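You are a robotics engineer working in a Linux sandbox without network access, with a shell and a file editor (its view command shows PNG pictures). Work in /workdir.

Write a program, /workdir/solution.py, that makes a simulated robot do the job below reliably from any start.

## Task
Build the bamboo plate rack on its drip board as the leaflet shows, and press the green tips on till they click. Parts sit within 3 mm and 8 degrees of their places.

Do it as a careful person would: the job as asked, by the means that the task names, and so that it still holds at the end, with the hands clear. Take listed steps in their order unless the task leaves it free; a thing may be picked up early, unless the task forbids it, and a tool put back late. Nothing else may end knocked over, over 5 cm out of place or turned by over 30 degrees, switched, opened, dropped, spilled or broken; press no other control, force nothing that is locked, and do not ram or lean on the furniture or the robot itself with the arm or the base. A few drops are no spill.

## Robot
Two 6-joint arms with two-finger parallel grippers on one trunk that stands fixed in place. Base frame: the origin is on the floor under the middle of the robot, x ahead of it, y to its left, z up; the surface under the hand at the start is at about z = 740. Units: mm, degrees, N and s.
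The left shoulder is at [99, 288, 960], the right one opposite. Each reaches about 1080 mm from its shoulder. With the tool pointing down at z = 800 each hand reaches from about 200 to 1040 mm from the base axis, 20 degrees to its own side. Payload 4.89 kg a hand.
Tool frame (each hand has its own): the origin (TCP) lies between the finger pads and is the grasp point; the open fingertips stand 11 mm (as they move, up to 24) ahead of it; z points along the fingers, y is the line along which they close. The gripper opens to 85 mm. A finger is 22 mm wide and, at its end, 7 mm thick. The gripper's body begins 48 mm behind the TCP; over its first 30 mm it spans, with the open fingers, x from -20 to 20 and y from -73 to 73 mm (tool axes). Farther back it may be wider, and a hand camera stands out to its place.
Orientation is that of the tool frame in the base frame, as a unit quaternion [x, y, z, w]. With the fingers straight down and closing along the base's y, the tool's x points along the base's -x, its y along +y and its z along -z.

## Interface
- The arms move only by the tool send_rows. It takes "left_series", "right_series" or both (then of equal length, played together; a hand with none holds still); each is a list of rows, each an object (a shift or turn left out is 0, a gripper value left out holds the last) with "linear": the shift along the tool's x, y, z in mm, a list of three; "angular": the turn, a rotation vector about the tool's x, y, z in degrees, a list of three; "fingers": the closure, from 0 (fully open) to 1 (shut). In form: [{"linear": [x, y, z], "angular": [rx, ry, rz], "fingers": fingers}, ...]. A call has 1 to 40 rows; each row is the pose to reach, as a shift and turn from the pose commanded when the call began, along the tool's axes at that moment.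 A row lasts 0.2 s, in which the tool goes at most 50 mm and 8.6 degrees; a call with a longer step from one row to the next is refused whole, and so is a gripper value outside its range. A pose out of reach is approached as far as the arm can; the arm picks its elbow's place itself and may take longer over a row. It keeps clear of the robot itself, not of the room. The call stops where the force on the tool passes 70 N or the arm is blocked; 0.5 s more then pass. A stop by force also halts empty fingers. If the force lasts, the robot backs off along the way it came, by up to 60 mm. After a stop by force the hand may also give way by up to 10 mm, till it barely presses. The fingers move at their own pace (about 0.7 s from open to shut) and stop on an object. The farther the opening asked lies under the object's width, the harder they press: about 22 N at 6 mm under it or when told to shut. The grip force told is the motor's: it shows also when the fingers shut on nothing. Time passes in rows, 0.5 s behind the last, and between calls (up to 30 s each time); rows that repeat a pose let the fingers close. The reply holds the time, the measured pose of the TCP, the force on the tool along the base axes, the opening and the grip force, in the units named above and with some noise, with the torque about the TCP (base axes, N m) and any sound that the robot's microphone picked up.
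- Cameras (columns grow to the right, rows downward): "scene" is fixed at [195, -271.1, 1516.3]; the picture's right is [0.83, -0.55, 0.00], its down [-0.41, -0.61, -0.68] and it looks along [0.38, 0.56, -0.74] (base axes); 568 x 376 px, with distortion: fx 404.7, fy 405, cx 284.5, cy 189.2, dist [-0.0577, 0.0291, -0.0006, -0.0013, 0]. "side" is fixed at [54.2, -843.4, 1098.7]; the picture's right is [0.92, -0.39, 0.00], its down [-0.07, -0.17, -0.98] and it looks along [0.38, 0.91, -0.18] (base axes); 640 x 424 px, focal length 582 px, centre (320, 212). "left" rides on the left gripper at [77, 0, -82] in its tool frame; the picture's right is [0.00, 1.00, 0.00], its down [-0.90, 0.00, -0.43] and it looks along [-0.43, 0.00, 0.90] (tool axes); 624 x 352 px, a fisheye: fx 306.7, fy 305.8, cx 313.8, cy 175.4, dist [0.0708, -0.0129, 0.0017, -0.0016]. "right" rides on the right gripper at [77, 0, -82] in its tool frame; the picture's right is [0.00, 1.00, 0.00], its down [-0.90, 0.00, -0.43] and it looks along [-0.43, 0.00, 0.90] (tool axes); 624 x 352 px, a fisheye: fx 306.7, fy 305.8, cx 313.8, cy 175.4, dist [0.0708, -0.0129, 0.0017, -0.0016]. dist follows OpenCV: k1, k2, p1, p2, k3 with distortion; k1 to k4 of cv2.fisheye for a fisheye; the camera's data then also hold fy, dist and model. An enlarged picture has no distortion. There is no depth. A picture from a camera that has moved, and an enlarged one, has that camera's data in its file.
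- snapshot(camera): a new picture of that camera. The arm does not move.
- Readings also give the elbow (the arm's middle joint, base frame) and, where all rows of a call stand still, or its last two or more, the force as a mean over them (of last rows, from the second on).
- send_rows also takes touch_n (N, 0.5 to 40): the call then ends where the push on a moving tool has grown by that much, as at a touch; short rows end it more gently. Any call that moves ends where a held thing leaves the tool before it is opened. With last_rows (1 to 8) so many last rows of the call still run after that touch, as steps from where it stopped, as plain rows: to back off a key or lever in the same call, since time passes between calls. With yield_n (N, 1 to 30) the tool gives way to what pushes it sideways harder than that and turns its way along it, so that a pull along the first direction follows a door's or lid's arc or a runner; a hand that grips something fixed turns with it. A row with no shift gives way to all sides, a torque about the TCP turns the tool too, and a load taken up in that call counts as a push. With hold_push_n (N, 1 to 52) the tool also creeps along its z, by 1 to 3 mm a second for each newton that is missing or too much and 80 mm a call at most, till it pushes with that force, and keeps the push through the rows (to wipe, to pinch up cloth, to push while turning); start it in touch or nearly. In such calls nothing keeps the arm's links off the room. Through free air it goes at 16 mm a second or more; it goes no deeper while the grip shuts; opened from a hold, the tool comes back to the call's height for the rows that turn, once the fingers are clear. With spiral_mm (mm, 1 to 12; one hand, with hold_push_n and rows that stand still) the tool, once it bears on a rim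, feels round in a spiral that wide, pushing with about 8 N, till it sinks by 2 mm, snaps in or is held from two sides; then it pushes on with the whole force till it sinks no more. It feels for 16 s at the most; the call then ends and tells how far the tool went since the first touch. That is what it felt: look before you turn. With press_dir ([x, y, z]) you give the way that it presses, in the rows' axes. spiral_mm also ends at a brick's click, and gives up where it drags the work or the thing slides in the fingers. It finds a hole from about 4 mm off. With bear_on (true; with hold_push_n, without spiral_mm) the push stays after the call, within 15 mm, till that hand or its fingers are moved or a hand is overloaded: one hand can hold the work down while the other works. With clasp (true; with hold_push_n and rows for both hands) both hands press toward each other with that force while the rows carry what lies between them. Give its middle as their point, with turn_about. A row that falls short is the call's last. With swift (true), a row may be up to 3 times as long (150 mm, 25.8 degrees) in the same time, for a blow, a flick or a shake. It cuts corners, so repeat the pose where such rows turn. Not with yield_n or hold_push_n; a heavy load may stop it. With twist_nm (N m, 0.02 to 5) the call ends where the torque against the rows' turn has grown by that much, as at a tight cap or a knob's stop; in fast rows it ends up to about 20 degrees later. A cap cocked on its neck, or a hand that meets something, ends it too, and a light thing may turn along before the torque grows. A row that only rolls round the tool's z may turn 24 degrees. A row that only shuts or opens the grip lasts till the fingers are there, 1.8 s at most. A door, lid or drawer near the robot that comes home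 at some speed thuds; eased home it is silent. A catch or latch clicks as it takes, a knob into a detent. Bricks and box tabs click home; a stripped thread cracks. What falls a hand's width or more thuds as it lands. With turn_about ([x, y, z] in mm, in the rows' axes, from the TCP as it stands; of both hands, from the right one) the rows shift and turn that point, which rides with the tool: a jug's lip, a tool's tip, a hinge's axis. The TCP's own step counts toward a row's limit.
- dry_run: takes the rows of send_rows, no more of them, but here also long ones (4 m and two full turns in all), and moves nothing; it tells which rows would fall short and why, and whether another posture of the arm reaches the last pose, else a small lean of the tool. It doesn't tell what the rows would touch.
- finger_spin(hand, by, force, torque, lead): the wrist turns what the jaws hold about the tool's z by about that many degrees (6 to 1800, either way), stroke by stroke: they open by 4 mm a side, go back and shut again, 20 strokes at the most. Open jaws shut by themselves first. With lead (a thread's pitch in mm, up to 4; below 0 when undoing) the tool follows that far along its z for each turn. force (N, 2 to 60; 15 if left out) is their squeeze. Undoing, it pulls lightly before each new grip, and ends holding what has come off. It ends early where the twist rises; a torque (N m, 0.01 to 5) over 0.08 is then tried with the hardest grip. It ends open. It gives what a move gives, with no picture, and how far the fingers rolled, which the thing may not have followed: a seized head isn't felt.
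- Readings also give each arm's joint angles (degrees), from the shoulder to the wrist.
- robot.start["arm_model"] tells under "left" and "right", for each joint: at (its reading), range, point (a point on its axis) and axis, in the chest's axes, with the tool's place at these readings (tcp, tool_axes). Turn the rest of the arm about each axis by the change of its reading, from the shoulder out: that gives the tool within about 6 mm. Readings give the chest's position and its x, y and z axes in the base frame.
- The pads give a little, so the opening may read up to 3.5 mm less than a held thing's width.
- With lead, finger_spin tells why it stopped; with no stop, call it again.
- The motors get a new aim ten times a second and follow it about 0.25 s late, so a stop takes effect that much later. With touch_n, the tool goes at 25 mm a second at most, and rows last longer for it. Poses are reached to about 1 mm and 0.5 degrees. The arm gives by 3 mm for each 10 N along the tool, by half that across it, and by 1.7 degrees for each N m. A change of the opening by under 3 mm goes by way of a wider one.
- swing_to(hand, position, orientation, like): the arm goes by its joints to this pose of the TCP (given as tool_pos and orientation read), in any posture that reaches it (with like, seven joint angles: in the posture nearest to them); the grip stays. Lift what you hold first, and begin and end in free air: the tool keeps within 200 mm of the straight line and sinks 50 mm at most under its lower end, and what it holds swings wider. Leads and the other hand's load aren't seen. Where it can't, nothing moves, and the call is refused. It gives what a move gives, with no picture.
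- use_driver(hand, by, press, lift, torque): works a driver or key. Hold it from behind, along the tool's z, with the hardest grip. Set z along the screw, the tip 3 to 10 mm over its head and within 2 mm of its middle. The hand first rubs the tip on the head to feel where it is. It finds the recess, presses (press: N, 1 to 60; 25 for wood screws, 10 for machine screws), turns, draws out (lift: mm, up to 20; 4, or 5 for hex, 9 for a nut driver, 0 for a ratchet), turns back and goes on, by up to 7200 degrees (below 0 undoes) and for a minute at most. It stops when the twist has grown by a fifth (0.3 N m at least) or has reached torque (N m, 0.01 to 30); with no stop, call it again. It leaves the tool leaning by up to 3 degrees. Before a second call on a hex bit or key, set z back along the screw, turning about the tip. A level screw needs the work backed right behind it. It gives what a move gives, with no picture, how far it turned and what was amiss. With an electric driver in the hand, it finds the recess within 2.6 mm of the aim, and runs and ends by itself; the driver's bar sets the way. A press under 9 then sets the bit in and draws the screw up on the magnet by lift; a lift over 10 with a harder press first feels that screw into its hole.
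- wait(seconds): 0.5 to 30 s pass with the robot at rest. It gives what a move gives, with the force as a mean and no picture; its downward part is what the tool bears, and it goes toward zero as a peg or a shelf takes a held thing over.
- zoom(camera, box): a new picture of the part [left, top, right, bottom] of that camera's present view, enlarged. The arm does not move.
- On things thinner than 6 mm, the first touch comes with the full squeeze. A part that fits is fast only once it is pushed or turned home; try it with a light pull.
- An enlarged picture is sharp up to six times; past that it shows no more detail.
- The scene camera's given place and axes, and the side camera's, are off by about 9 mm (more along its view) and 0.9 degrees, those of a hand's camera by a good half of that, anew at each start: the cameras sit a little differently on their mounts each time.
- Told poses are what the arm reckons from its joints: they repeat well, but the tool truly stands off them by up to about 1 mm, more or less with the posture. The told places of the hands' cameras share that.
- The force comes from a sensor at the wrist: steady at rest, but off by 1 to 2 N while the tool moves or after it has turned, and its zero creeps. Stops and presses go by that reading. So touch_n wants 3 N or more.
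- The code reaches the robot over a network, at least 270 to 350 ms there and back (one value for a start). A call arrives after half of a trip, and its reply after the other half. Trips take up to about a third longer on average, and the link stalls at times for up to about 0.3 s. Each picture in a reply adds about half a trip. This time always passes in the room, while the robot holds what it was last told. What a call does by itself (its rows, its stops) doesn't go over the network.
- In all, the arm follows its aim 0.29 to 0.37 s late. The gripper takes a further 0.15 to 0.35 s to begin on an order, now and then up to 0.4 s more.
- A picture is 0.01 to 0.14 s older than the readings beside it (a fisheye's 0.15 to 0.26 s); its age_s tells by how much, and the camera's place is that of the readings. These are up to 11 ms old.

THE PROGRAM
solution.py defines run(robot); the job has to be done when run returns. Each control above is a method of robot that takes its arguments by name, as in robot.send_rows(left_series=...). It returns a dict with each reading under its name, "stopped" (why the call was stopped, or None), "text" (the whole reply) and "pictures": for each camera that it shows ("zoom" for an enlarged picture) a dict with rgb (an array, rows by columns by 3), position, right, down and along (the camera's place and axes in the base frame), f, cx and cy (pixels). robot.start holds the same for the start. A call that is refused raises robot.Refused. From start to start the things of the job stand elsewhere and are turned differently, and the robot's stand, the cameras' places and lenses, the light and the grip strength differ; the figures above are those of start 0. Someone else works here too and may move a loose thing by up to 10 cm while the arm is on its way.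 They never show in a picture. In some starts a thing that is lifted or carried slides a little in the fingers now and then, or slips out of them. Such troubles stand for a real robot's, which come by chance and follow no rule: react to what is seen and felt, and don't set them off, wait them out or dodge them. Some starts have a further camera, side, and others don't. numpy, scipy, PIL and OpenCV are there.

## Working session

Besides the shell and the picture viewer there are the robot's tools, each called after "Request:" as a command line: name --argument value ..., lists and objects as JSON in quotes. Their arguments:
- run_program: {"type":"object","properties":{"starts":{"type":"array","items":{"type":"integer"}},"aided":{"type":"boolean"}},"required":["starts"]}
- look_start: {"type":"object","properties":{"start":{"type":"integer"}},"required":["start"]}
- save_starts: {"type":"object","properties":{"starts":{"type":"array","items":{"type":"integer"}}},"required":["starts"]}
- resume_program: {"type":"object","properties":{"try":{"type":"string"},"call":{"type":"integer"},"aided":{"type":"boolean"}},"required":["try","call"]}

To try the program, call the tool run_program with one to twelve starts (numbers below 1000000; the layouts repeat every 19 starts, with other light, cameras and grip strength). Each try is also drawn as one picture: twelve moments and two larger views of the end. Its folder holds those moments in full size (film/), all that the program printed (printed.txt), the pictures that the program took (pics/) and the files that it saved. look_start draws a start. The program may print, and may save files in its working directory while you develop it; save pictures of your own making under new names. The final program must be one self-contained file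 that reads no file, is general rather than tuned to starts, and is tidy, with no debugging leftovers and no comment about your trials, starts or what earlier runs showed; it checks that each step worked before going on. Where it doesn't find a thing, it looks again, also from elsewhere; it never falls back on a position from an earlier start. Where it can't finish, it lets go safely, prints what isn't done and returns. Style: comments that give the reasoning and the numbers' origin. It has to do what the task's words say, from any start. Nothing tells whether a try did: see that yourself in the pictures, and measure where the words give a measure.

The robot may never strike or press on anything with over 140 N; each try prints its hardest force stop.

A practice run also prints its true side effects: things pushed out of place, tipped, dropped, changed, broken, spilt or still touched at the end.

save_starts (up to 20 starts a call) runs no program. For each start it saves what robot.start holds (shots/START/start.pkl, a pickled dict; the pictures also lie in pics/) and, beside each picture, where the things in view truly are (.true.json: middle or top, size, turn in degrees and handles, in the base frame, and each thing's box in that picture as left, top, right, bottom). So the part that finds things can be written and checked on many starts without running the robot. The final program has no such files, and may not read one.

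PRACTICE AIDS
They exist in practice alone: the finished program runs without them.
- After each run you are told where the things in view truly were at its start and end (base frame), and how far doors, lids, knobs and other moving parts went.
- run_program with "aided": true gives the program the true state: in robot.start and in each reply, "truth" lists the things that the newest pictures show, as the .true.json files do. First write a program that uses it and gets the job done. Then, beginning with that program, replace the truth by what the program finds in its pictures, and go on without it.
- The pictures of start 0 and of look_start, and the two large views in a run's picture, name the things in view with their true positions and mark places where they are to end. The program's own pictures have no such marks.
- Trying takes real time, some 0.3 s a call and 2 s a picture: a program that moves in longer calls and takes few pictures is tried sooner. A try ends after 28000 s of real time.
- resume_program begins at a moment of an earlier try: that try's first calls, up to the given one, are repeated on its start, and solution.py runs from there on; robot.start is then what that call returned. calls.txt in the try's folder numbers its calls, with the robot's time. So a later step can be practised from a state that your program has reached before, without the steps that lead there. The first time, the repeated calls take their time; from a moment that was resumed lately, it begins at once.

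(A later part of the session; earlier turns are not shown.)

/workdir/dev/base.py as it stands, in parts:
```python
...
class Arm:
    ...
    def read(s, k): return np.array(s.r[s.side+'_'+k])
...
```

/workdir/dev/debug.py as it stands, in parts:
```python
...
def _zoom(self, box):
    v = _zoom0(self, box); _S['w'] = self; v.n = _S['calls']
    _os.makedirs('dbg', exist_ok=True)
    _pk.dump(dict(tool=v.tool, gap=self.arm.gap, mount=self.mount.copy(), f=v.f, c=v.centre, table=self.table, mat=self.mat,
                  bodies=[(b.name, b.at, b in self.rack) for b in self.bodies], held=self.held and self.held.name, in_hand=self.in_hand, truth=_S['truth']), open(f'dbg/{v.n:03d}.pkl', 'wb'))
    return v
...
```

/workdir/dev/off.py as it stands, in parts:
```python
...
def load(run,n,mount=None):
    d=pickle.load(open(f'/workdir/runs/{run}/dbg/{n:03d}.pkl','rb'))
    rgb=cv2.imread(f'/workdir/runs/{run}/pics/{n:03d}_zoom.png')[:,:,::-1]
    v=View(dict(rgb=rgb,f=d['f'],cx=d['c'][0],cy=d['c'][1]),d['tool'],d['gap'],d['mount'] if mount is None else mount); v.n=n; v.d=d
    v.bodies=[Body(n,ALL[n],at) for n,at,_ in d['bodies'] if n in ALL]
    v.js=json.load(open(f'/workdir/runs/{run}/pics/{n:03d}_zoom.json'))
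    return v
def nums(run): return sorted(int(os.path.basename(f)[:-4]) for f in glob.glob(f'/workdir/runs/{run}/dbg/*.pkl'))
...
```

```bash
cd /workdir && cat src/c_arm.py
```

```text
# ---------------------------------------------------------------- the arm

DOWN = spin(Y, 180)            # fingers down, closing along y, the camera on the robot's side
OPEN = 85.0


class Mishap(Exception):
    """A step did not work; the hand is made safe and the step is tried again."""


class Arm:
    """One arm: moves through poses of the base frame, and the latest readings."""

    def __init__(self, robot, side):
        self.robot, self.side, self.reply = robot, side, robot.start
        self.aim = self.measured       # rows count from the commanded pose, so that is tracked

    def reading(self, name):
        return np.array(self.reply[f'{self.side}_{name}'], float)

    @property
    def measured(self):
        turn = Rotation.from_quat(self.reading('orientation')).as_rotvec(degrees=True)
        return pose(self.reading('tool_pos'), turn)

    @property
    def gap(self):
        return float(self.reading('finger_gap'))

    def play(self, poses, gap=None, **options):
        """Sends poses as rows, in as many calls as it takes; gives the reason of a stop, if any."""
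        while poses:
            rows = []
            for target in poses[:40]:
                step = inv(self.aim) @ target
                if norm(turn_of(step)) > 165:      # a rotation vector flips at half a turn
                    break
                rows.append({'linear': step[:3, 3].tolist(), 'angular': turn_of(step).tolist()})
                if gap is not None:
                    rows[-1]['fingers'] = float(np.clip(1 - gap / OPEN, 0, 1))
            self.reply = self.robot.send_rows(**{f'{self.side}_series': rows}, **options)
            self.aim, poses = poses[len(rows) - 1], poses[len(rows):]
            if self.reply['stopped'] or 'hold_push_n' in options:
                self.aim = self.measured
            if self.reply['stopped']:
                return self.reply['stopped']
        return None

    def slide(self, by, speed=150.0, rest=0, **options):
        """Goes straight by a vector at speed mm/s (a row lasts 0.2 s), then stays for rest rows."""
        count = max(1, int(np.ceil(norm(by) / (0.2 * speed))))
        poses = [pose(np.multiply(by, k / count)) @ self.aim for k in range(1, count + 1)]
        return self.play(poses + poses[-1:] * rest, **options)

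    def grip(self, gap):
        self.play([self.aim], gap)

    def wait(self):
        self.reply = self.robot.wait(seconds=0.5)

    def settle(self, place):
        """Takes out the half millimetre by which the arm misses a commanded place."""
        for _ in range(3):
            miss = place - self.reading('tool_pos')
            if norm(miss[:2]) < 0.2:
                break
            self.slide(miss, rest=1)


class Linkage:
    """The left arm's posture for a pose of the tool, in closed form, elbow up."""

    def __init__(self, start):
        model = start['arm_model']['left']
        points = np.array(model['point']) + start['chest position']
        axes = np.array(model['axis'])
        self.base, sideways = points[0], axes[1]
        self.upper = norm(np.cross(points[3] - points[1], sideways))
        self.fore = norm(np.cross(points[4] - points[3], sideways))
        self.offset = (self.base - points[5]) @ sideways
        self.link = (points[6] - points[5]) @ axes[5]
        wrist = points[5] + self.link * axes[5]
        self.length = norm(np.add(model['tcp'], start['chest position']) - wrist)
        self.roll_limit = model['range'][6][1] - 6

    def posture(self, tool):
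        """The hand's heading as the joints count it (not wrapped) and balls (x, y, z, radius) that
        cover the arm; None where the arm would be at a limit or near a singular posture."""
        along = tool[:3, 2]
        wrist = tool[:3, 3] - self.length * along
        out = wrist - self.base
        if norm(out[:2]) < 2 * self.offset:
            return None
        bearing = heading(out) + np.degrees(np.arcsin(self.offset / norm(out[:2])))
        forward, sideways = spin(Z, bearing)[:3, :2].T
        link = unit(np.cross(along, sideways))
        corner = wrist - self.link * link
        far, high = (corner - self.base) @ forward, (corner - self.base)[2]
        bend = np.arccos(np.clip((far ** 2 + high ** 2 - self.upper ** 2 - self.fore ** 2)
                                 / (2 * self.upper * self.fore), -1, 1))
        roll = heading((-link @ tool[:3, 0], -link @ tool[:3, 1]))
        if not (22 < np.degrees(bend) < 155 and abs(roll) < self.roll_limit
                and abs(along @ sideways) < 0.87 and link @ forward > 0 and link[2] > -0.8):
            return None
        lean = np.arctan2(far, high) - np.arctan2(self.fore * np.sin(bend),
                                                  self.upper + self.fore * np.cos(bend))
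        elbow = self.base + self.upper * (np.sin(lean) * forward + np.cos(lean) * Z)
        # The forearm runs 13 cm to the left of the hand, and the motor at its end stands out more.
        motor = corner + self.offset * sideways
        balls = [(wrist, 52), (wrist + 45 * along, 45), (corner, 55), (motor + 12 * sideways, 48),
                 ((motor + corner) / 2, 48), ((motor + elbow) / 2, 48), (elbow, 72)]
        return bearing + roll, np.array([(*middle, radius) for middle, radius in balls])


def attitude(yaw, lean=(0, 0, 0)):
    """The hand pointing down, turned to yaw, then tipped by a level rotation vector."""
    return pose(turn=lean) @ spin(Z, yaw) @ DOWN


def yaw_and_lean(tool):
    lean = unit(np.cross(-Z, tool[:3, 2])) * angle_between(-Z, tool[:3, 2])
    return heading((pose(turn=-lean) @ tool @ DOWN)[:3, 0]), lean


class Planner:
    """Keeps the hand, the arm and a held part off the bodies of the room."""

    def __init__(self, start):
        self.linkage = Linkage(start)
        self.bodies = []
        self.skins = {}

    def clearance(self, tool, gap, ignore=(), load=None):
        """Room to spare at a pose, beyond 2.5 mm for the fingers and the load (points in the
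        tool frame), 7 mm for the rest of the hand and 12 mm for the arm."""
        posture = self.linkage.posture(tool)
        if posture is None:
            return -np.inf
        gap = round(gap)
        if gap not in self.skins:
            skin = hand_shape(gap).skin()
            self.skins[gap] = np.c_[skin, np.where(skin[:, 2] > fingertip(gap) - 43, 2.5, 7)]
        hand = self.skins[gap]
        if load is not None:
            hand = np.vstack([hand, np.c_[load, np.full(len(load), 2.5)]])
        points, balls = carry(tool, hand[:, :3]), posture[1]
        spare = 20.0
        for body in self.bodies:
            if body not in ignore:
                spare = min(spare, (body.distance(balls[:, :3], 110.0) - balls[:, 3] - 12).min(),
                            (body.distance(points, 27.0) - hand[:, 3]).min())
                if spare < -25:
                    break
        return spare

    def line(self, start, goal, speed):
        """Rows from start to goal. The hand turns the way its last joint allows, which may be the
        long way round, by 8 degrees a row at most, and the first and last rows are short."""
        ends = []
        for tool in (start, goal):
            yaw, lean = yaw_and_lean(tool)
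            posture = self.linkage.posture(tool)
            counted = posture[0] if posture else heading(tool[:3, 3] - self.linkage.base) + 12
            ends.append(np.r_[tool[:3, 3], counted + wrap(yaw - counted), lean])
        change = ends[1] - ends[0]
        count = int(np.ceil(max(norm(change[:3]) / (0.2 * speed),
                                (abs(change[3]) + norm(change[4:])) / 8)))
        parts = np.r_[(np.arange(count) + 0.5) / max(count, 1), 1]
        return [pose(v[:3]) @ attitude(v[3], v[4:]) for v in ends[0] + parts[:, None] * change]

    def route(self, start, goal, gap, load=None):
        """The lowest way of the form up, across, down that is clear; None if there is none."""
        speed = 230 if load is None else 160
        ends = [self.clearance(tool, gap, load=load) for tool in (start, goal)]
        low = min(start[2, 3], goal[2, 3])
        for level, back in itertools.product(low + np.arange(0, 330, 25), (0, 60)):
            # At long reach the arm cannot rise straight up, so it may draw back as it does.
            over = [pose(max(level - tool[2, 3], 0) * Z - back * X) @ tool for tool in (start, goal)]
            across = self.line(*over, 100)
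            # The arm lags and cuts corners, so more room is asked on the way than at its ends.
            wanted = [min(12, *(end - 1 + norm(tool[:3, 3] - at[:3, 3]) / 8
                                for end, at in zip(ends, (start, goal)))) for tool in across]
            checks = list(zip(across, np.minimum(wanted, max(min(ends), 0) + 6)))
            if level > low + 200:
                checks = [(tool, min(*ends, 0) - 1) for tool in across]
            checks += [(tool, min(ends[0], 0) - 1) for tool in self.line(start, over[0], 100)]
            checks += [(tool, min(ends[1], 0) - 1) for tool in self.line(over[1], goal, 100)]
            if all(self.clearance(tool, gap, load=load) >= room for tool, room in checks):
                stops = [start, *over, goal]
                return [row for a, b in zip(stops, stops[1:]) if not np.allclose(a, b)
                        for row in self.line(a, b, speed)]
        return None
```

```bash
cd /workdir && cat src/d_job.py
```

```text
# ---------------------------------------------------------------- looking about

class Worker:
    """The left hand with its camera, and what it knows of the room."""

    def __init__(self, robot):
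        self.robot = robot
        self.arm = Arm(robot, 'left')
        self.planner = Planner(robot.start)
        self.bodies = self.planner.bodies
        self.lens = robot.start['pictures']['left']
        # The camera as it is meant to sit on the hand, and as it is found to sit.
        self.nominal = shift(77, 0, -82) @ spin(Y, -25.56) @ spin(Z, 90)
        self.mount = self.nominal.copy()
        self.table = 740.0
        self.mat = None
        self.rack, self.loose = [], []
        self.held, self.in_hand = None, None       # the part in the fingers, its pose in the tool

    def load(self):
        return None if self.held is None else carry(self.in_hand, self.held.shape.skin())

    def go(self, goal, gap=None):
        """Takes the hand to goal round all that is known, setting the fingers on the way."""
        rows = self.planner.route(self.arm.aim, goal, max(self.arm.gap, gap or 0), self.load())
        if rows is None:
            raise Mishap('no clear way for the hand')
        stop = self.arm.play(rows + [goal], gap)
        if stop or norm(self.arm.reading('tool_pos') - goal[:3, 3]) > 5:
            self.arm.aim = self.arm.measured
            raise Mishap(stop or 'the hand fell short of its goal')

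    def zoom(self, box):
        # The picture is up to 0.26 s old, so the hand has to have been at rest for that long.
        self.arm.wait()
        picture = self.robot.zoom(camera='left', box=box)['pictures']['zoom']
        # The picture's axes are told more finely than the tool's; its place is told less truly.
        tool = pose(self.arm.reading('tool_pos'))
        axes = np.array([picture[k] for k in ('right', 'down', 'along')]).T
        tool[:3, :3] = Rotation.from_matrix(axes).as_matrix() @ self.nominal[:3, :3].T
        return View(picture, tool, self.arm.gap, self.mount)

    def look(self, point, radius):
        """An enlarged picture of a ball round a point, from where the hand is."""
        local = carry(inv(self.arm.measured @ self.mount), point)
        off_axis = np.radians(angle_between(local, Z))
        bent = off_axis * np.polyval([*self.lens['dist'][::-1], 1], off_axis ** 2)
        middle = (self.lens['cx'], self.lens['cy']) + self.lens['f'] * bent * unit(local[:2])
        half = max(self.lens['f'] * np.arctan(radius / norm(local)), 55)     # six times at most
        size = np.array(self.lens['rgb'].shape[1::-1])
        middle = np.clip(middle, 0, size)
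        corners = np.clip([middle - half, middle + half], 0, size)
        return self.zoom([int(v) for v in corners.ravel()])

    def vantage(self, points, height=130.0, like=None, own=()):
        """A clear pose of the open hand, with the TCP about height over the points, from which
        they are seen steeply. Poses turned like the given one come first."""
        target = points.mean(0)
        yaw, lean = yaw_and_lean(self.arm.aim if like is None else like)
        leans = [lean, 0 * Z] + [carry(spin(Z, a), size * X)
                                 for size in (18, 32) for a in range(0, 360, 45)]
        options = []
        for turn, tip, aside in itertools.product(range(-150, 181, 30), leans, (0, -70, 70)):
            tool = pose(target) @ attitude(yaw + turn, tip) @ shift(-15, aside, -height)
            slant = angle_between((tool @ self.mount)[:3, 3] - target, Z)
            options.append((abs(turn) / 6 + max(slant, 20) + norm(tip - lean) / 5 + norm(tip) / 4,
                            tool))
        best, most = None, 0.3
        for _, tool in sorted(options, key=lambda option: option[0]):
            if self.planner.clearance(tool, OPEN) > 4:
                share = in_sight(points, (tool @ self.mount)[:3, 3],
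                                 [b for b in self.bodies if b not in own]
                                 + [Body('hand', hand_shape(OPEN), tool)]).mean()
                if share > most:
                    best, most = tool, share
                if share > 0.85:
                    break
        if best is None:
            raise Mishap('no clear view')
        return best

    def visit(self, body, height=130.0, like=None, margin=15.0):
        """Goes to where the upper part of a body shows well and takes a picture of it."""
        skin = carry(body.at, body.shape.skin(14.0))
        top = skin[skin[:, 2] > skin[:, 2].max() - 12]
        self.go(self.vantage(top, height, like, [body]), OPEN)
        return self.look(top.mean(0), norm(top - top.mean(0), axis=1).max() + margin)

    def others(self, *bodies):
        return [body for body in self.bodies if body not in bodies]

    def overview(self, place):
        self.go(pose(place) @ DOWN, OPEN)
        return self.zoom([60, 0, 564, 300])

    def map_room(self, view):
        """Finds the mat, the leaflet and the table's edges in a wide view; False if it cannot."""
        masks = surfaces(view)
        at, contrast = find_slab(view, masks['mat'], self.table, (348, 598, 0), span(12, 1.5))
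        if contrast < 0.25:
            return False
        mat = Body('mat', MAT, at)
        fit_on_table(view, [mat], [], reach=12)
        at, contrast = find_slab(
            view, masks['white'], self.table, (24, 428, 2), heading(mat.at[:3, 0]) + span(16, 2),
            lambda p: (abs(carry(inv(mat.at), p) - (210, 0, 0)) < 150).all(-1), open_end=True)
        if contrast < 0.4:
            return False
        leaflet = Body('leaflet', LEAFLET, at @ shift(-12) @ LEAFLET_LEAN)
        fit_on_table(view, [leaflet], [], reach=6)
        # The side wall rises where the strip of bare table beside the mat ends.
        ys = np.arange(305.0, 700, 2)
        strip = view.project(carry(mat.at, np.stack(np.meshgrid(span(170, 10), ys, [0]), -1)[:, :, 0]))
        bare = sample(masks['table'].astype(np.float32), strip).mean(1)
        wall = ys[np.argmax(bare < 0.3)] if (bare < 0.3).any() else ys[-1]
        room = Boxes([(-450, 400, -1500, wall, -60, -1.5),        # the table
                      (-1500, 600, wall, wall + 300, -60, 1200),  # the side wall
                      (390, 700, -1500, 1000, -60, 1200),         # the wall behind the table
                      (-175, 175, -1000, -346, 0, 102),           # the next mat, with its jars
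                      (175, 390, -1000, -400, 0, 270)])           # and its leaflet
        self.mat = mat.at
        self.bodies[:] = [Body('room', room, mat.at), leaflet]
        return True

    def in_work_area(self, body):
        """Leaves out the leaflet's drawings and what belongs to the next job."""
        x, y, _ = carry(inv(self.mat), body.middle)
        u, v, _ = carry(LEAFLET_LEAN @ inv(self.bodies[1].at), body.middle)
        return -450 < x < 390 and y > -345 and not (u > 0 and abs(v) < 212)

    def detect(self, view):
        found = find_beams(view, self.table) + find_green(view, self.table)
        return [body for body in found if self.in_work_area(body)
                and view.shows(body.middle[None], self.bodies[:2]).all()]

    def sweep(self, turn=0):
        """Views from above that together cover the work area, beside the leaflet too."""
        for x, y, yaw in ((-20, 0, 0), (-230, 170, 0), (-230, -170, 0), (-40, -290, -30),
                          (150, -290, -30), (130, 0, 0), (0, 230, 40), (230, 270, 30)):
            like = self.mat @ attitude(yaw + turn)
            point = carry(self.mat, (x, y, 30))
            try:
                self.go(self.vantage(point[None], 240, like, self.bodies[2:]), OPEN)
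            except Mishap:
                continue
            yield self.look(point, 210)

    def calibrate(self, beam):
        """Finds how the camera sits on the hand, and the table's height, from a beam's holes seen
        with the hand turned four ways and tipped two ways; False if the views disagree."""
        pattern = RAIL_HOLES if beam.name == 'long rail' else BAR_HOLES
        sightings = []
        for yaw, pitch in ((0, 0), (110, 0), (60, -25), (-40, 22), (-130, 0), (-70, -25)):
            tools = [pose(beam.middle - back * Y) @ attitude(yaw) @ spin(Y, pitch) @ shift(-30, 0, -h)
                     for back in (0, 50, 100) for h in (200, 250)]
            tool = next((t for t in tools if self.planner.clearance(t, OPEN) > 10), None)
            if tool is None:
                continue
            self.go(tool, OPEN)
            view = self.look(beam.middle, 115)
            for seen in find_beams(view, self.table):
                if seen.name == beam.name and norm(seen.middle - beam.middle) < 35:
                    order = 1 if seen.at[:3, 0] @ beam.at[:3, 0] > 0 else -1
                    sightings.append((view, view.project(carry(seen.at, pattern))[::order]))
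        if len(sightings) < 4:
            return False

        def misses(v):
            self.mount[:] = self.nominal @ pose(v[:3], v[3:6])
            holes = carry(beam.at @ pose(v[6:9], v[9] * Z), pattern)
            # The last terms hold the camera and the table near their told places, in case the
            # views leave them open: 5 mm, 0.5 degrees and 2 mm count like 0.3 px.
            return np.concatenate([(view.project(holes) - pixels).ravel() for view, pixels in sightings]
                                  + [0.06 * v[:3], 0.6 * v[3:6], 0.15 * v[8:9]])

        solution = least_squares(misses, np.zeros(10)).x
        if misses(solution).std() > 0.8:
            self.mount[:] = self.nominal
            return False
        self.table += solution[8]
        return True

    def get_bearings(self):
        """Maps the room, calibrates the camera and finds the board and the peg block."""
        for place in ((680, 230, 1190), (600, 130, 1230), (560, 280, 1230)):
            wide = self.overview(place)
            if not self.map_room(wide):
                continue
            for view in itertools.chain([wide], self.sweep()):
                beams = [b for b in self.detect(view) if b.name == 'long rail']
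                if beams and self.calibrate(min(beams, key=lambda b: norm(
                        b.middle - carry(self.mat, (-120, -50, 0))))):
                    break
            else:
                continue
            wide = self.overview(place)
            if self.map_room(wide) and self.find_board(wide) and self.find_block(wide):
                self.note(self.detect(wide))
                return
        raise Mishap('the work place was not recognised')

    def find_board(self, wide):
        at, contrast = find_slab(wide, surfaces(wide)['white'], self.table, (276, 150, BOARD_TOP),
                                 range(0, 180, 3),
                                 lambda p: (abs(carry(inv(self.mat), p)) < (200, 300, 50)).all(-1))
        if contrast < 0.4:
            return False
        self.go(pose(at[:3, 3]) @ attitude(wrap(2 * heading(at[:3, 1])) / 2) @ shift(-45, 0, -215), OPEN)
        view = self.look(at[:3, 3], 165)
        board = Body('board', BOARD, at)
        if fit_on_table(view, [board], [], reach=8) < 0.5:
            return False
        self.rack = max((board_set(board.at @ spin(Z, turn)) for turn in (0, 180)),
                        key=lambda bodies: Outline(view, bodies[1:]).agreement())
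        self.bodies += self.rack
        return True

    def find_block(self, wide):
        at, contrast = find_slab(wide, surfaces(wide)['block'], self.table, (206, 72, BLOCK_TOP),
                                 range(0, 180, 3),
                                 lambda p: (abs(carry(inv(self.mat), p)) < (400, 330, 50)).all(-1))
        if contrast < 0.3:
            return False
        self.go(self.vantage(carry(at, [(0, 0, 90)]), 160, attitude(-90)), OPEN)
        view = self.look(carry(at, (0, 0, 70)), 150)
        options = [block_set(at @ spin(Z, turn)) for turn in (0, 180)]
        merits = [fit_on_table(view, bodies, [], roam=8, twist=4) for bodies in options]
        if max(merits) < 0.6:
            return False
        self.bodies += options[np.argmax(merits)]
        self.loose += options[np.argmax(merits)][1:]
        return True

    def note(self, found):
        """Adds newly seen loose parts to what is known."""
        for body in found:
            known = [b for b in self.loose + self.rack
                     if b.name == body.name and norm(b.middle - body.middle) < 16]
            if not known:
                self.loose.append(body)
                self.bodies.append(body)
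            elif known[0] in self.loose:
                known[0].at = body.at

    def missing(self):
        return [name for name, count in COUNTS.items()
                if sum(body.name == name for body in self.loose + self.rack) < count]

    def survey(self):
        for turn in (0, -70, 70):
            if not self.missing():
                return
            for view in self.sweep(turn):
                self.note(self.detect(view))
                if not self.missing():
                    return


# ---------------------------------------------------------------- building

class Seat:
    """Where a part belongs: offset from the mean pose of the bodies that it is set on."""

    def __init__(self, name, guides, locate, depth):
        self.name, self.guides, self.locate, self.depth = name, guides, locate, depth


# name: width, height of the pads' hold, how far the fingertips pass it, opening to spare
GRIPS = {'cross bar': (18, 11, 8, 22), 'long rail': (18, 12, 9, 22), 'short peg': (12, 63, 16, 12),
         'tall peg': (12, 104, 13, 12), 'tip': (17, 9, 7, 14), 'spoon pot': (56, 68, 16, 20)}


def turns_of(name):
    return (0, 180) if name in ('cross bar', 'long rail') else range(0, 360, 15)


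class Builder(Worker):

    def grasp(self, name, pitch):
        width, height, inset, _ = GRIPS[name]
        p = np.radians(pitch)
        inset = min(inset, (height - 2.5 - 11 * abs(np.sin(p))) / np.cos(p))
        return shift(z=height) @ DOWN @ spin(Y, pitch) @ shift(z=inset - fingertip(width))

    def best_turn(self, name, at, grasp, gap, ignore, yaw, rise):
        best = (-np.inf, None)
        for turn in turns_of(name):
            tool = at @ spin(Z, turn) @ grasp
            posture = self.planner.linkage.posture(tool)
            if posture is None:
                continue
            cost = abs(posture[0] - yaw) / 30
            if 8 - cost < best[0]:
                continue
            spare = 8
            for h in (0, rise / 2, rise):
                spare = min(spare, self.planner.clearance(shift(z=h) @ tool, gap, ignore) + 0)
                if spare < 0:
                    break
            if spare >= 0 and spare - cost > best[0]:
                best = spare - cost, turn
        return best

    def plan(self, body, seat):
        width, _, _, extra = GRIPS[body.name]
        best = (-np.inf, None)
        for pitch in (0, -10, 10, -20, 20, -30, 30, -40, 40):
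            if 16 - abs(pitch) / 2 < best[0]:
                break
            grasp = self.grasp(body.name, pitch)
            a, pick = self.best_turn(body.name, body.at, grasp, width + extra, [body], 0, 60)
            if pick is None:
                continue
            yaw = self.planner.linkage.posture(body.at @ spin(Z, pick) @ grasp)[0]
            b, put = self.best_turn(body.name, seat.locate(), grasp, width + 12, seat.guides, yaw / 2, 50)
            if put is not None and a + b - abs(pitch) / 2 > best[0]:
                best = a + b - abs(pitch) / 2, (grasp, pick, put)
        if best[1] is None:
            raise Mishap(f'no way to grip the {body.name}')
        return best[1]

    def pick(self, body, seat):
        width, _, _, extra = GRIPS[body.name]
        grasp, turn, put = self.plan(body, seat)
        body.at = body.at @ spin(Z, turn)
        view = self.visit(body, 100, body.at @ grasp, 25)
        twist = 2 if len(turns_of(body.name)) == 2 else 0
        if fit_on_table(view, [body], self.others(body), 1.5, 5, twist) < 0.55:
            raise Mishap(f'the {body.name} is not where it was')
        tool = body.at @ grasp
        top = carry(body.at, body.shape.skin())[:, 2].max()
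        rise = top + 12 - carry(tool, (0, 0, 24))[2]
        self.go(shift(z=rise + 25) @ tool, width + extra)
        self.arm.slide(-25 * Z, rest=1)
        self.arm.slide(tool[:3, 3] - self.arm.reading('tool_pos') + rise * Z, rest=0)
        if self.arm.slide(-rise * Z, 25, touch_n=6):
            raise Mishap('the fingers met something')
        self.arm.settle(tool[:3, 3])
        self.arm.grip(0)
        if abs(self.arm.gap - width) > 3:
            raise Mishap(f'the fingers missed the {body.name}')
        self.held, self.in_hand = body, inv(grasp)
        self.loose.remove(body)
        self.bodies.remove(body)
        self.arm.slide(35 * Z, 60)
        return put

    def measure_held(self, view):
        body = self.held
        body.at = view.tool @ self.in_hand
        frame = view.tool @ shift(z=12)
        moves = grid_of_moves(frame, span(4, 0.5), [0], span(10, 1), [0], span(6, 1), [0])
        search(view, [body], self.bodies, moves, 0.6)
        merit = fit(view, [body], self.bodies, frame, (2, 0.3, 2, 0.3, 2, 0.3), 1.2)
        self.in_hand = inv(view.tool) @ body.at
        return merit

    def set_in(self, seat, put):
        body, arm = self.held, self.arm
        aside = {'cross bar': 45, 'long rail': 30, 'spoon pot': 0}.get(body.name, 0)
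        lift = seat.depth + {'spoon pot': 110, 'cross bar': 12, 'long rail': 12}.get(body.name, 25)
        over = shift(z=lift) @ seat.locate() @ spin(Z, put)
        if aside:
            over = min((over @ shift(y=s * aside) for s in (-1, 1)),
                       key=lambda at: norm(at[:3, 3] - carry(self.rack[0].at, (-36, 0, 0))))
        self.go(over @ inv(self.in_hand))
        radius = {'cross bar': 85, 'long rail': 120, 'spoon pot': 100}.get(body.name, 45)
        view = self.look(carry(over, (0, 0, 15 if 'peg' in body.name else 0)), radius)
        a = self.measure_held(view)
        b = fit(view, seat.guides, self.others(*seat.guides) + [body], pose(seat.locate()[:3, 3]),
                (3, 3, 0, 0, 0, 0), 2.5)
        if a < 0.4 or b < 0.4:
            raise Mishap('not seen')
        tool = seat.locate() @ spin(Z, put) @ inv(self.in_hand)
        above = shift(z=seat.depth + 3) @ tool
        arm.play(self.planner.line(arm.aim, shift(z=8) @ above, 100) + [shift(z=4) @ above] + [above] * 2)
        arm.settle(above[:3, 3])
        arm.slide(-(seat.depth + 6) * Z, 8, touch_n=5)
        short = arm.reading('tool_pos')[2] - tool[2, 3]
        if short > 1.5:
            arm.play([arm.aim] * 3, hold_push_n=15, spiral_mm=3)
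        arm.play([arm.aim] * 8, hold_push_n=25 if body.name == 'tip' else 12)
        arm.grip(GRIPS[body.name][0] + 12)
        body.at = seat.locate()
        self.held = None
        self.rack.append(body)
        self.bodies.append(body)
        arm.slide(55 * Z, 100)
        view = self.visit(body, 110)
        c = fit(view, [body], self.others(body), body.at, (2, 2, 0, 0, 0, 2) if 'peg' not in body.name
                else (0, 0, 0, 2, 2, 0), 2.5)
        return body

    def install(self, seat):
        options = sorted((b for b in self.loose if b.name == seat.name), key=lambda b: b.at[0, 3])
        put = self.pick(options[0], seat)
        return self.set_in(seat, put)

    def build(self):
        board, ring, *pins = self.rack
        bars = [self.install(Seat('cross bar', pins[k:k + 2],
                                  lambda k=k: pins[k].at @ shift(y=17) @ spin(Z, 90), 12)) for k in (0, 2)]

        def rail_seat(side):
            a, b = (carry(bar.at, (side * 42, 0, 0)) for bar in bars)
            return pose((a + b) / 2, heading(b - a) * Z)

        sides = sorted((-1, 1), key=lambda side: -rail_seat(side)[0, 3])
        rails = [self.install(Seat('long rail', bars, lambda s=side: rail_seat(s), 20)) for side in sides]
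        pegs = {}
        for name, places in (('short peg', (-38, 0, 38)), ('tall peg', (-76, 76))):
            pegs[name] = [self.install(Seat(name, [rail], lambda r=rail, x=x, n=name: r.at @ shift(x, 0, 22 - TENON[n]), TENON[name]))
                          for rail in rails for x in places]
        for peg in pegs['tall peg']:
            self.install(Seat('tip', [peg], lambda p=peg: pose(carry(p.at, 119 * Z)), 9))
        self.install(Seat('spoon pot', [ring], lambda: ring.at, 11))


def run(robot):
    right = Arm(robot, 'right')
    right.slide(np.array([450, -450, 1080]) - right.aim[:3, 3], 230)
    builder = Builder(robot)
    builder.get_bearings()
    builder.survey()
    builder.build()
```

```bash
cd /workdir && for f in dev/build.sh dev/debug.py dev/x.py dev/off.py dev/t2.py dev/tr.py dev/tile.py; do echo "=== $f"; cat $f; done
```

```text
=== dev/build.sh
#!/bin/bash
# build.sh [final] [extra files]
cd /workdir
if [ "$1" = final ]; then cat src/[a-z]_*.py > solution.py; else cat src/[a-z]_*.py dev/debug.py "$@" > solution.py; fi
python3 -m py_compile solution.py
=== dev/debug.py


# ================= development hooks (never part of the final program)
import os as _os, pickle as _pk, sys as _sys, time as _time, traceback as _tb
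np.set_printoptions(precision=2, suppress=True, linewidth=170)
_S = dict(n=0, w=None, calls=0, truth=None)
def _desc(b): return f'{b.name}({b.at[0,3]:.1f},{b.at[1,3]:.1f},{b.at[2,3]:.1f}|{heading(b.at[:3,0]):.1f} t{angle_between(b.at[:3,2],Z):.1f})'
def _log(*a): print('  .', *a, flush=True)
def _draw(v, groups, others=()):
    im = np.clip(v.rgb[:, :, ::-1], 0, 255).astype(np.uint8).copy() if not hasattr(v, 'im') else v.im
    for g in groups:
        o = Outline(v, g, others)
        if not o.usable: continue
        sl = max(.8, .3*o.scale); off, st = o.offsets(3*sl)
        for p, d, s in zip(o.pixels, off, st):
            cv2.circle(im, tuple(np.round(p*16).astype(int)), 18, (255, 0, 0) if abs(d) < sl and s > FAINT_EDGE else (0, 0, 255), -1, cv2.LINE_AA, 4)
    v.im = im
    _os.makedirs('dbg', exist_ok=True); cv2.imwrite(f'dbg/{v.n:03d}.jpg', im, [1, 88])
_fit0 = fit
def fit(view, bodies, others, frame, play, reach=2.0):
    before = bodies[0].at.copy()
    r = _fit0(view, bodies, others, frame, play, reach)
    names = [f.name for f in _tb.extract_stack()]
    if not any(n in names for n in ('find_beams', 'find_green')):
        d = inv(frame) @ bodies[0].at @ inv(before) @ frame
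        _log(f'fit v{view.n} {_desc(bodies[0])} x{len(bodies)} agree {r:.2f} moved', d[:3, 3], turn_of(d))
        _draw(view, [bodies], others)
    return r
_zoom0 = Worker.zoom
def _zoom(self, box):
    v = _zoom0(self, box); _S['w'] = self; v.n = _S['calls']
    _os.makedirs('dbg', exist_ok=True)
    _pk.dump(dict(tool=v.tool, gap=self.arm.gap, mount=self.mount.copy(), f=v.f, c=v.centre, table=self.table, mat=self.mat,
                  bodies=[(b.name, b.at, b in self.rack) for b in self.bodies], held=self.held and self.held.name, in_hand=self.in_hand, truth=_S['truth']), open(f'dbg/{v.n:03d}.pkl', 'wb'))
    return v
Worker.zoom = _zoom
def _wrap(cls, name, before=None, after=None):
    f0 = getattr(cls, name)
    def f(self, *a, **k):
        if before: before(self, *a, **k)
        r = f0(self, *a, **k)
        if after: after(self, r, *a, **k)
        return r
    setattr(cls, name, f)
_wrap(Worker, 'calibrate', after=lambda s, r, *a: _log('calib', r, (inv(s.nominal)@s.mount)[:3, 3], turn_of(inv(s.nominal)@s.mount), 'table', round(s.table, 2)))
_wrap(Worker, 'map_room', after=lambda s, r, *a: _log('room', r, r and ('wall', s.bodies[0].shape.low[1, 1])))
_wrap(Worker, 'survey', after=lambda s, r, *a: _log('survey', s.missing(), [_desc(b) for b in s.loose if 'peg' not in b.name or b.at[2, 2] < .9]))
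_wrap(Builder, 'install', before=lambda s, seat: print(f'== {seat.name} call {_S["calls"]} t={s.arm.reply["time"]}', flush=True))
def _mh0(s, *a): _S['ih'] = s.in_hand.copy()
def _mh1(s, r, *a):
    d = shift(z=-12) @ s.in_hand @ inv(_S['ih']) @ shift(z=12); _log('in hand moved', d[:3, 3], turn_of(d), 'foot', s.in_hand[:3, 3]-_S['ih'][:3, 3])
_wrap(Builder, 'measure_held', _mh0, _mh1)
class _Robot:
    def __init__(s, r): s._r = r; s.start = r.start; s.Refused = r.Refused
    def __getattr__(s, n):
        def f(**k):
            r = getattr(s._r, n)(**k); _S['calls'] += 1
            if r.get('truth'): _S['truth'] = r['truth']
            if n == 'send_rows' and 'left_series' in k:
                o = {a: b for a, b in k.items() if a != 'left_series'}
                extra = [l for l in r['text'].split('\n') if not l.startswith(('time', 'left_', 'right_', 'chest', 'left joints', 'right joints'))]
                rows = k['left_series']
                if o or extra or (len(rows) == 1 and 'fingers' in rows[0]) or _VERBOSE:
                    _log(f'c{_S["calls"]} t{r["time"]} n{len(rows)}', o or '', 'p', r['left_tool_pos'], 'F', r['left_force'], 'gap', r['left_finger_gap'], ' | '.join(extra).replace('the force on the tool changed by as much as was asked; the commanded pose now lies on the row\'s line, as far along as the tool got', 'TOUCH')[:400])
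            return r
        return f
_VERBOSE = False
_run0 = run
def run(robot):
    t = _time.time(); c = _time.process_time()
    out = _sys.stdout; _sys.stdout = open('log.txt', 'w')
    try: _run0(_Robot(robot))
    except Exception: _tb.print_exc(file=_sys.stdout)
    _sys.stdout.close(); _sys.stdout = out
    L = [l for l in open('log.txt') if not l.startswith(('  .', '=='))]
    print(''.join(L[-12:])[-900:], f'real {_time.time()-t:.0f}s cpu {_time.process_time()-c:.0f}s')
=== dev/x.py
_VERBOSE=True
=== dev/off.py
import pickle,sys,json,glob,time,os
for f in sorted(glob.glob('/workdir/src/[a-z]_*.py')): exec(compile(open(f).read(),f,'exec'))
np.set_printoptions(precision=2,suppress=True,linewidth=160)
M0=shift(77, 0, -82) @ spin(Y, -25.56) @ spin(Z, 90)
ALL=dict(SHAPES,board=BOARD,ring=RING,pin=PIN,block=BLOCK,leaflet=LEAFLET)
def load(run,n,mount=None):
    d=pickle.load(open(f'/workdir/runs/{run}/dbg/{n:03d}.pkl','rb'))
    rgb=cv2.imread(f'/workdir/runs/{run}/pics/{n:03d}_zoom.png')[:,:,::-1]
    v=View(dict(rgb=rgb,f=d['f'],cx=d['c'][0],cy=d['c'][1]),d['tool'],d['gap'],d['mount'] if mount is None else mount); v.n=n; v.d=d
    v.bodies=[Body(n,ALL[n],at) for n,at,_ in d['bodies'] if n in ALL]
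    v.js=json.load(open(f'/workdir/runs/{run}/pics/{n:03d}_zoom.json'))
    return v
def nums(run): return sorted(int(os.path.basename(f)[:-4]) for f in glob.glob(f'/workdir/runs/{run}/dbg/*.pkl'))
def draw(v,groups,others=(),up=1):
    im=np.clip(v.rgb[:,:,::-1],0,255).astype(np.uint8).copy()
    if up!=1: im=cv2.resize(im,None,fx=up,fy=up,interpolation=cv2.INTER_CUBIC)
    for g in groups:
        o=Outline(v,g,others)
        if not o.usable: continue
        sl=max(.8,.3*o.scale); off,st=o.offsets(3*sl)
        for p,d,s in zip(o.pixels,off,st):
            cv2.circle(im,tuple(np.round(((p+.5)*up-.5)*16).astype(int)),16,(255,0,0) if abs(d)<sl and s>FAINT_EDGE else (0,0,255),-1,cv2.LINE_AA,4)
    return im
def grid(ims,cols,size=None):
    if size: ims=[cv2.resize(i,(size,size),interpolation=cv2.INTER_AREA) for i in ims]
    while len(ims)%cols: ims=ims+[ims[0]*0]
    return np.vstack([np.hstack(ims[i:i+cols]) for i in range(0,len(ims),cols)])
def desc(b): return f'{b.name}({b.at[0,3]:.1f},{b.at[1,3]:.1f},{b.at[2,3]:.1f}|{heading(b.at[:3,0]):.1f} t{angle_between(b.at[:3,2],Z):.1f})'
=== dev/t2.py
exec(open('dev/off.py').read())
run=sys.argv[1]; M=M0.copy()
V=[load(run,n,M) for n in nums(run)]
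beams=[];S=[]
for v in V:
    for b in find_beams(v,740):
        k=[i for i,o in enumerate(beams) if o.name==b.name and norm(o.middle-b.middle)<30]
        if not k: beams.append(b); k=[len(beams)-1]
        pat=RAIL_HOLES if b.name=='long rail' else BAR_HOLES
        o=1 if b.at[:3,0]@beams[k[0]].at[:3,0]>0 else -1
        px=[]
        for h in pat[::o]:
            hb=Body('h',Boxes([(-1,1,-1,1,-1,0)],[circle(0*Z,4.2)]),b.at@pose(h))
            a=fit(v,[hb],[],hb.at,(2,2,0,0,0,0),1.5); px.append(v.project(hb.at[:3,3]) if a>.7 else np.full(2,np.nan))
        S.append((v,k[0],pat,np.array(px)))
for mode in ('tool','cam'):
  if mode=='cam':
    for v in V: print((np.array(v.js['position'])-(v.tool@M0)[:3,3]).round(1),end=' '); v.tool[:3,3]+=np.array(v.js['position'])-(v.tool@M0)[:3,3]
    print()
  def res(x):
    M[:]=M0@pose(x[:3],x[3:6])
    return np.nan_to_num(np.concatenate([(v.project(carry(beams[k].at@pose((x[7+3*k],x[8+3*k],x[6]),x[9+3*k]*Z),pat))-px).ravel() for v,k,pat,px in S]))
  r=least_squares(res,np.zeros(7+3*len(beams))); x=r.x; print(mode,x[:7],r.fun.std(),np.sqrt(np.diag(inv(r.jac.T@r.jac)))[:7]*r.fun.std())
  res(x)
  print([desc(Body(b.name,b.shape,b.at@pose((x[7+3*k],x[8+3*k],x[6]),x[9+3*k]*Z))) for k,b in enumerate(beams)])
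  for v in V:
    e=[(v.on_level(px,0*pat[:,2:]+740+x[6]+pat[:,2:])-carry(beams[k].at@pose((x[7+3*k],x[8+3*k],x[6]),x[9+3*k]*Z),pat)) for w,k,pat,px in S if w is v]
    if e and mode=='tool': print(v.n,v.tool[:3,3].round(),round(yaw_and_lean(v.tool)[0]),[np.nanmean(a,0)[:2].round(2).tolist() for a in e])
=== dev/tr.py
import json,glob
for s in range(19):
    seen={}
    for f in glob.glob(f'shots/{s}/pics/*.true.json'):
        for t in json.load(open(f))['things']:
            seen[(t['name'],tuple(t['centre']))]=t
    print('start',s,len(seen))
    for k in sorted(seen):
        t=seen[k]
        if 'peg' not in t['name']: print('   ',t['name'],t['centre'],t['size'],t['yaw'],t['tilt'],t['foot_top_z'])
    for n in ('short peg','tall peg'):
        L=[t for k,t in sorted(seen.items()) if t['name']==n]
        print('   ',n,[tuple(int(x) for x in t['centre'][:2]) for t in L],L[0]['size'],L[0]['foot_top_z'],L[0]['yaw'])
=== dev/tile.py
import sys, cv2, numpy as np
# tile.py out cols height files...
out,cols,h=sys.argv[1],int(sys.argv[2]),int(sys.argv[3])
ims=[]
for f in sys.argv[4:]:
    rot=f.endswith('@'); f=f.rstrip('@')
    im=cv2.imread(f)
    if rot: im=im[::-1,::-1].copy()
    im=cv2.resize(im,(int(im.shape[1]*h/im.shape[0]),h),interpolation=cv2.INTER_AREA if h<im.shape[0] else cv2.INTER_CUBIC)
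    cv2.putText(im,f.split('/')[-1][:-4],(3,14),0,.5,(0,255,255),1)
    ims.append(im)
w=max(i.shape[1] for i in ims)
ims=[np.pad(i,((0,0),(0,w-i.shape[1]),(0,0))) for i in ims]
while len(ims)%cols: ims.append(ims[0]*0)
cv2.imwrite(out,np.vstack([np.hstack(ims[i:i+cols]) for i in range(0,len(ims),cols)]))
```

```bash
cd /workdir && ls runs/007_start16/dbg; cat runs/007_start16/calls.txt; cat runs/007_start16/log.txt; cat runs/007_start16/pics/005_zoom.json; nproc; free -g
```

```text
004.jpg
004.pkl
007.pkl
010.pkl
013.pkl
016.pkl
019.pkl
022.pkl
025.jpg
025.pkl
028.jpg
028.pkl
031.jpg
031.pkl
034.pkl
037.pkl
040.pkl
043.pkl
1 2.5 s send_rows
2 5.5 s send_rows
3 6.8 s wait
4 7.2 s zoom
5 11.0 s send_rows
6 12.4 s wait
7 12.7 s zoom
8 17.1 s send_rows
9 18.5 s wait
10 18.9 s zoom
11 22.5 s send_rows
12 23.9 s wait
13 24.2 s zoom
14 29.4 s send_rows
15 30.7 s wait
16 31.0 s zoom
17 35.5 s send_rows
18 36.8 s wait
19 37.2 s zoom
20 41.1 s send_rows
21 42.5 s wait
22 42.8 s zoom
23 46.9 s send_rows
24 48.3 s wait
25 48.6 s zoom
26 54.3 s send_rows
27 55.8 s wait
28 56.1 s zoom
29 62.1 s send_rows
30 63.5 s wait
31 63.8 s zoom
32 72.4 s send_rows
33 73.7 s wait
34 74.1 s zoom
35 77.2 s send_rows
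36 78.6 s wait
37 79.0 s zoom
38 82.0 s send_rows
39 83.3 s wait
40 83.8 s zoom
41 86.6 s send_rows
42 88.0 s wait
43 88.3 s zoom
  . c2 t5.5 n10  p [679.8, 229.4, 1190.1] F [-0.5, -0.1, -0.5] gap 85.1 
  . fit v4 mat(678.3,236.3,740.0|0.1 t0.0) x1 agree 0.85 moved [2.64 0.6  0.  ] [0.   0.   0.11]
  . fit v4 leaflet(882.2,246.0,742.0|-0.5 t60.0) x1 agree 1.00 moved [-2.74  0.24  0.  ] [-0.   -0.   -0.58]
  . room True ('wall', np.float64(325.0))
  . c5 t11.0 n8  p [665.7, 232.3, 950.8] F [0.1, -0.3, 0.2] gap 85.1 
  . c8 t17.1 n16  p [625.2, 260.5, 950.7] F [-1.3, -1.4, 0.5] gap 85.1 
  . c11 t22.5 n12  p [606.2, 182.3, 945.3] F [0.6, 0.5, 0.0] gap 85.1 
  . c14 t29.4 n19  p [714.2, 166.4, 924.5] F [-0.5, -0.4, -0.7] gap 85.1 
  . c17 t35.5 n16  p [616.2, 208.9, 950.5] F [1.6, 1.1, -1.0] gap 85.1 
  . c20 t41.1 n13  p [616.2, 235.7, 944.6] F [1.3, 0.6, -0.2] gap 85.1 
  . calib True [ 3.61 -4.32 -2.76] [-0.38 -0.78  0.25] table 740.67
  . c23 t46.9 n14  p [679.8, 230.3, 1189.6] F [-0.2, -0.5, -0.4] gap 85.1 
  . fit v25 mat(677.2,232.0,740.7|-0.5 t0.0) x1 agree 0.92 moved [0.27 0.97 0.  ] [ 0.    0.   -0.51]
  . fit v25 leaflet(881.7,240.9,742.7|-0.7 t60.0) x1 agree 0.95 moved [-1.8 -1.5  0. ] [-0.   -0.   -0.19]
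  . room True ('wall', np.float64(325.0))
  . c26 t54.3 n8  p [800.7, 211.8, 955.3] F [-0.2, -0.4, -0.2] gap 85.1 
  . fit v28 board(752.6,211.7,740.7|91.9 t0.0) x1 agree 0.89 moved [-3.24  2.2   0.  ] [ 0.    0.   -1.07]
  . c29 t62.1 n14  p [750.4, -13.8, 990.5] F [1.1, 1.1, -1.0] gap 85.1 
  . fit v31 block(749.7,-0.9,740.7|177.4 t0.0) x11 agree 0.49 moved [-0.13  0.29  0.  ] [0.   0.   0.41]
  . fit v31 block(749.7,-0.8,740.7|-2.5 t0.0) x11 agree 0.70 moved [-0.07  0.41  0.  ] [ 0.    0.   -0.33]
  . c32 t72.4 n14  p [672.9, 232.3, 1010.7] F [0.2, -0.4, -0.3] gap 85.1 
  . c35 t77.2 n8  p [462.9, 334.1, 1010.7] F [0.4, 0.1, -0.6] gap 85.1 
  . c38 t82.0 n8  p [460.5, 64.0, 1010.4] F [0.0, 0.3, -0.1] gap 85.1 
  . c41 t86.6 n7  p [647.7, -65.4, 1010.2] F [0.6, 0.5, -0.4] gap 85.1 
  . survey [] ['long rail(632.6,229.7,740.7|89.5 t0.0)', 'long rail(476.4,270.2,740.7|-138.6 t0.0)', 'cross bar(745.2,388.3,740.7|177.9 t0.0)', 'tip(611.7,81.4,740.7|0.0 t0.0)', 'spoon pot(596.9,401.1,740.7|-0.0 t0.0)', 'tip(554.8,67.7,740.7|0.0 t0.0)', 'cross bar(756.0,452.4,740.7|164.1 t0.0)', 'tip(463.2,168.4,740.7|0.0 t0.0)', 'tip(823.2,-78.4,740.7|0.0 t0.0)']
== cross bar call 43 t=88.0
Traceback (most recent call last):
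  File "solution.py", line 1257, in run
    try: _run0(_Robot(robot))
         ~~~~~^^^^^^^^^^^^^^^
  File "solution.py", line 1185, in run
    builder.build()
    ~~~~~~~~~~~~~^^
  File "solution.py", line 1161, in build
    bars = [self.install(Seat('cross bar', pins[k:k + 2],
            ~~~~~~~~~~~~^^^^^^^^^^^^^^^^^^^^^^^^^^^^^^^^^
  File "solution.py", line 1226, in f
    r = f0(self, *a, **k)
  File "solution.py", line 1156, in install
    put = self.pick(options[0], seat)
  File "solution.py", line 1084, in pick
    grasp, turn, put = self.plan(body, seat)
                       ~~~~~~~~~^^^^^^^^^^^^
  File "solution.py", line 1079, in plan
    raise Mishap(f'no way to grip the {body.name}')
<run_path>.Mishap: no way to grip the cross bar
{"position": [602.1, 229.1, 1271.5], "right": [-0.0015, 1.0, 0.0018], "down": [0.9019, 0.0006, 0.4319], "along": [0.4319, 0.0022, -0.9019], "f": 271.5, "cx": 315.3, "cy": 348.6, "age_s": 0.227}2
               total        used        free      shared  buff/cache   available
Mem:               3           0           3           0           0           3
Swap:              0           0           0
```

```bash
cd /workdir && python3 - <<'E'
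s=open('dev/off.py').read()
s=s.replace("""    rgb=cv2.imread(f'/workdir/runs/{run}/pics/{n:03d}_zoom.png')[:,:,::-1]
""","""    pic=sorted(glob.glob(f'/workdir/runs/{run}/pics/*_zoom.png'),key=lambda f:int(os.path.basename(f).split('_')[0]))[nums(run).index(n)]
    rgb=cv2.imread(pic)[:,:,::-1]
""").replace("""json.load(open(f'/workdir/runs/{run}/pics/{n:03d}_zoom.json'))""","""json.load(open(pic[:-3]+'json')); v.pic=pic""")
open('dev/off.py','w').write(s)
E
python3 dev/t2.py 007_start16; cat runs/007_start16/printed.txt; python3 dev/tr.py | sed -n '/start 16/,/start 17/p'
```

```text
tool [ 3.47 -1.57 -2.84  0.15 -0.62 -0.25  0.78] 0.27811655213682424 [0.13 0.11 0.08 0.02 0.03 0.03 0.07]
['long rail(632.2,229.4,740.8|90.0 t0.0)', 'long rail(476.6,270.4,740.8|-137.9 t0.0)', 'cross bar(743.0,389.1,740.8|178.2 t0.0)', 'cross bar(753.0,453.0,740.8|164.3 t0.0)']
4 [ 680.  230. 1190.] 0 [[-0.57, -0.02], [0.09, 0.14], [-0.93, -0.43]]
7 [666. 232. 951.] 0 [[-0.06, 0.13]]
10 [625. 260. 951.] 110 [[-0.07, -0.11]]
13 [606. 182. 945.] 60 [[0.17, 0.09], [0.45, 0.48]]
16 [714. 166. 925.] -40 [[0.2, -0.02]]
19 [616. 209. 950.] -130 [[0.06, 0.02]]
22 [616. 236. 945.] -70 [[-0.21, 0.05]]
25 [ 680.  230. 1190.] 0 [[-0.35, 0.1], [0.39, 0.16], [-0.89, -0.3]]
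34 [ 673.  232. 1011.] -1 [[-0.04, 0.09], [0.0, -0.0], [-0.12, -0.13]]
37 [ 463.  334. 1011.] -1 [[-0.21, -0.06]]
[-0.6 -0.1 -0.7] [-0.6 -0.2 -0.5] [-0.8 -0.2 -0.4] [-0.6  0.1 -0.5] [-0.7 -0.  -0.3] [-0.7 -0.2 -0.2] [-0.3 -0.2 -0.3] [-0.7 -0.1 -0.4] [-0.5  0.2 -0.5] [-0.5 -0.3 -0.7] [-0.8 -0.1 -0.5] [-0.6 -0.  -0.5] [-0.5  0.3 -0.4] [-0.7  0.2 -0.5] 
cam [ 2.99 -1.62 -3.08  0.12 -0.52 -0.28  0.7 ] 0.24242724678620126 [0.11 0.1  0.07 0.02 0.03 0.03 0.06]
['long rail(631.5,229.3,740.7|90.1 t0.0)', 'long rail(476.1,270.4,740.7|-137.8 t0.0)', 'cross bar(742.1,389.1,740.7|178.3 t0.0)', 'cross bar(752.0,453.1,740.7|164.3 t0.0)']
                              lambda k=k: pins[k].at @ shift(y=17) @ spin(Z, 90), 12)) for k in (0, 2)]
                              ^^^^^^^^^^^^^^^^^^^^^^^^^^^^^^^^^^^^^^^^^^^^^^^^^^^^^^^^
  File "solution.py", line 1226, in f
    r = f0(self, *a, **k)
  File "solution.py", line 1156, in install
    put = self.pick(options[0], seat)
  File "solution.py", line 1084, in pick
    grasp, turn, put = self.plan(body, seat)
                       ~~~~~~~~~^^^^^^^^^^^^
  File "solution.py", line 1079, in plan
    raise Mishap(f'no way to grip the {body.name}')
<run_path>.Mishap: no way to grip the cross bar
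 real 96s cpu 13s
start 16 16
    cross bar [743.0, 388.0, 750.0] [130.0, 18.0, 20.0] -2.0 0 [740.0, 760.0]
    cross bar [753.0, 451.0, 750.0] [130.0, 18.0, 20.0] -16.0 0 [740.0, 760.0]
    drip board [752.0, 210.0, 750.0] [276.0, 150.0, 20.0] -88.0 0 [740.0, 760.0]
    long rail [477.0, 269.0, 751.0] [196.0, 18.0, 22.0] 42.0 0 [740.0, 762.0]
    long rail [632.0, 228.0, 751.0] [196.0, 18.0, 22.0] -90.0 0 [740.0, 762.0]
    spoon pot [596.0, 402.0, 783.0] [56.0, 56.0, 85.0] -118.0 0 [740.0, 825.0]
    short peg [(660, -21), (662, 23), (704, -23), (706, 21), (748, -24), (750, 20)] [12.0, 12.0, 80.0] [750.0, 830.0] -92.0
    tall peg [(792, -26), (794, 18), (836, -27), (838, 17)] [12.0, 12.0, 128.0] [744.0, 872.0] -92.0
start 17 16
```

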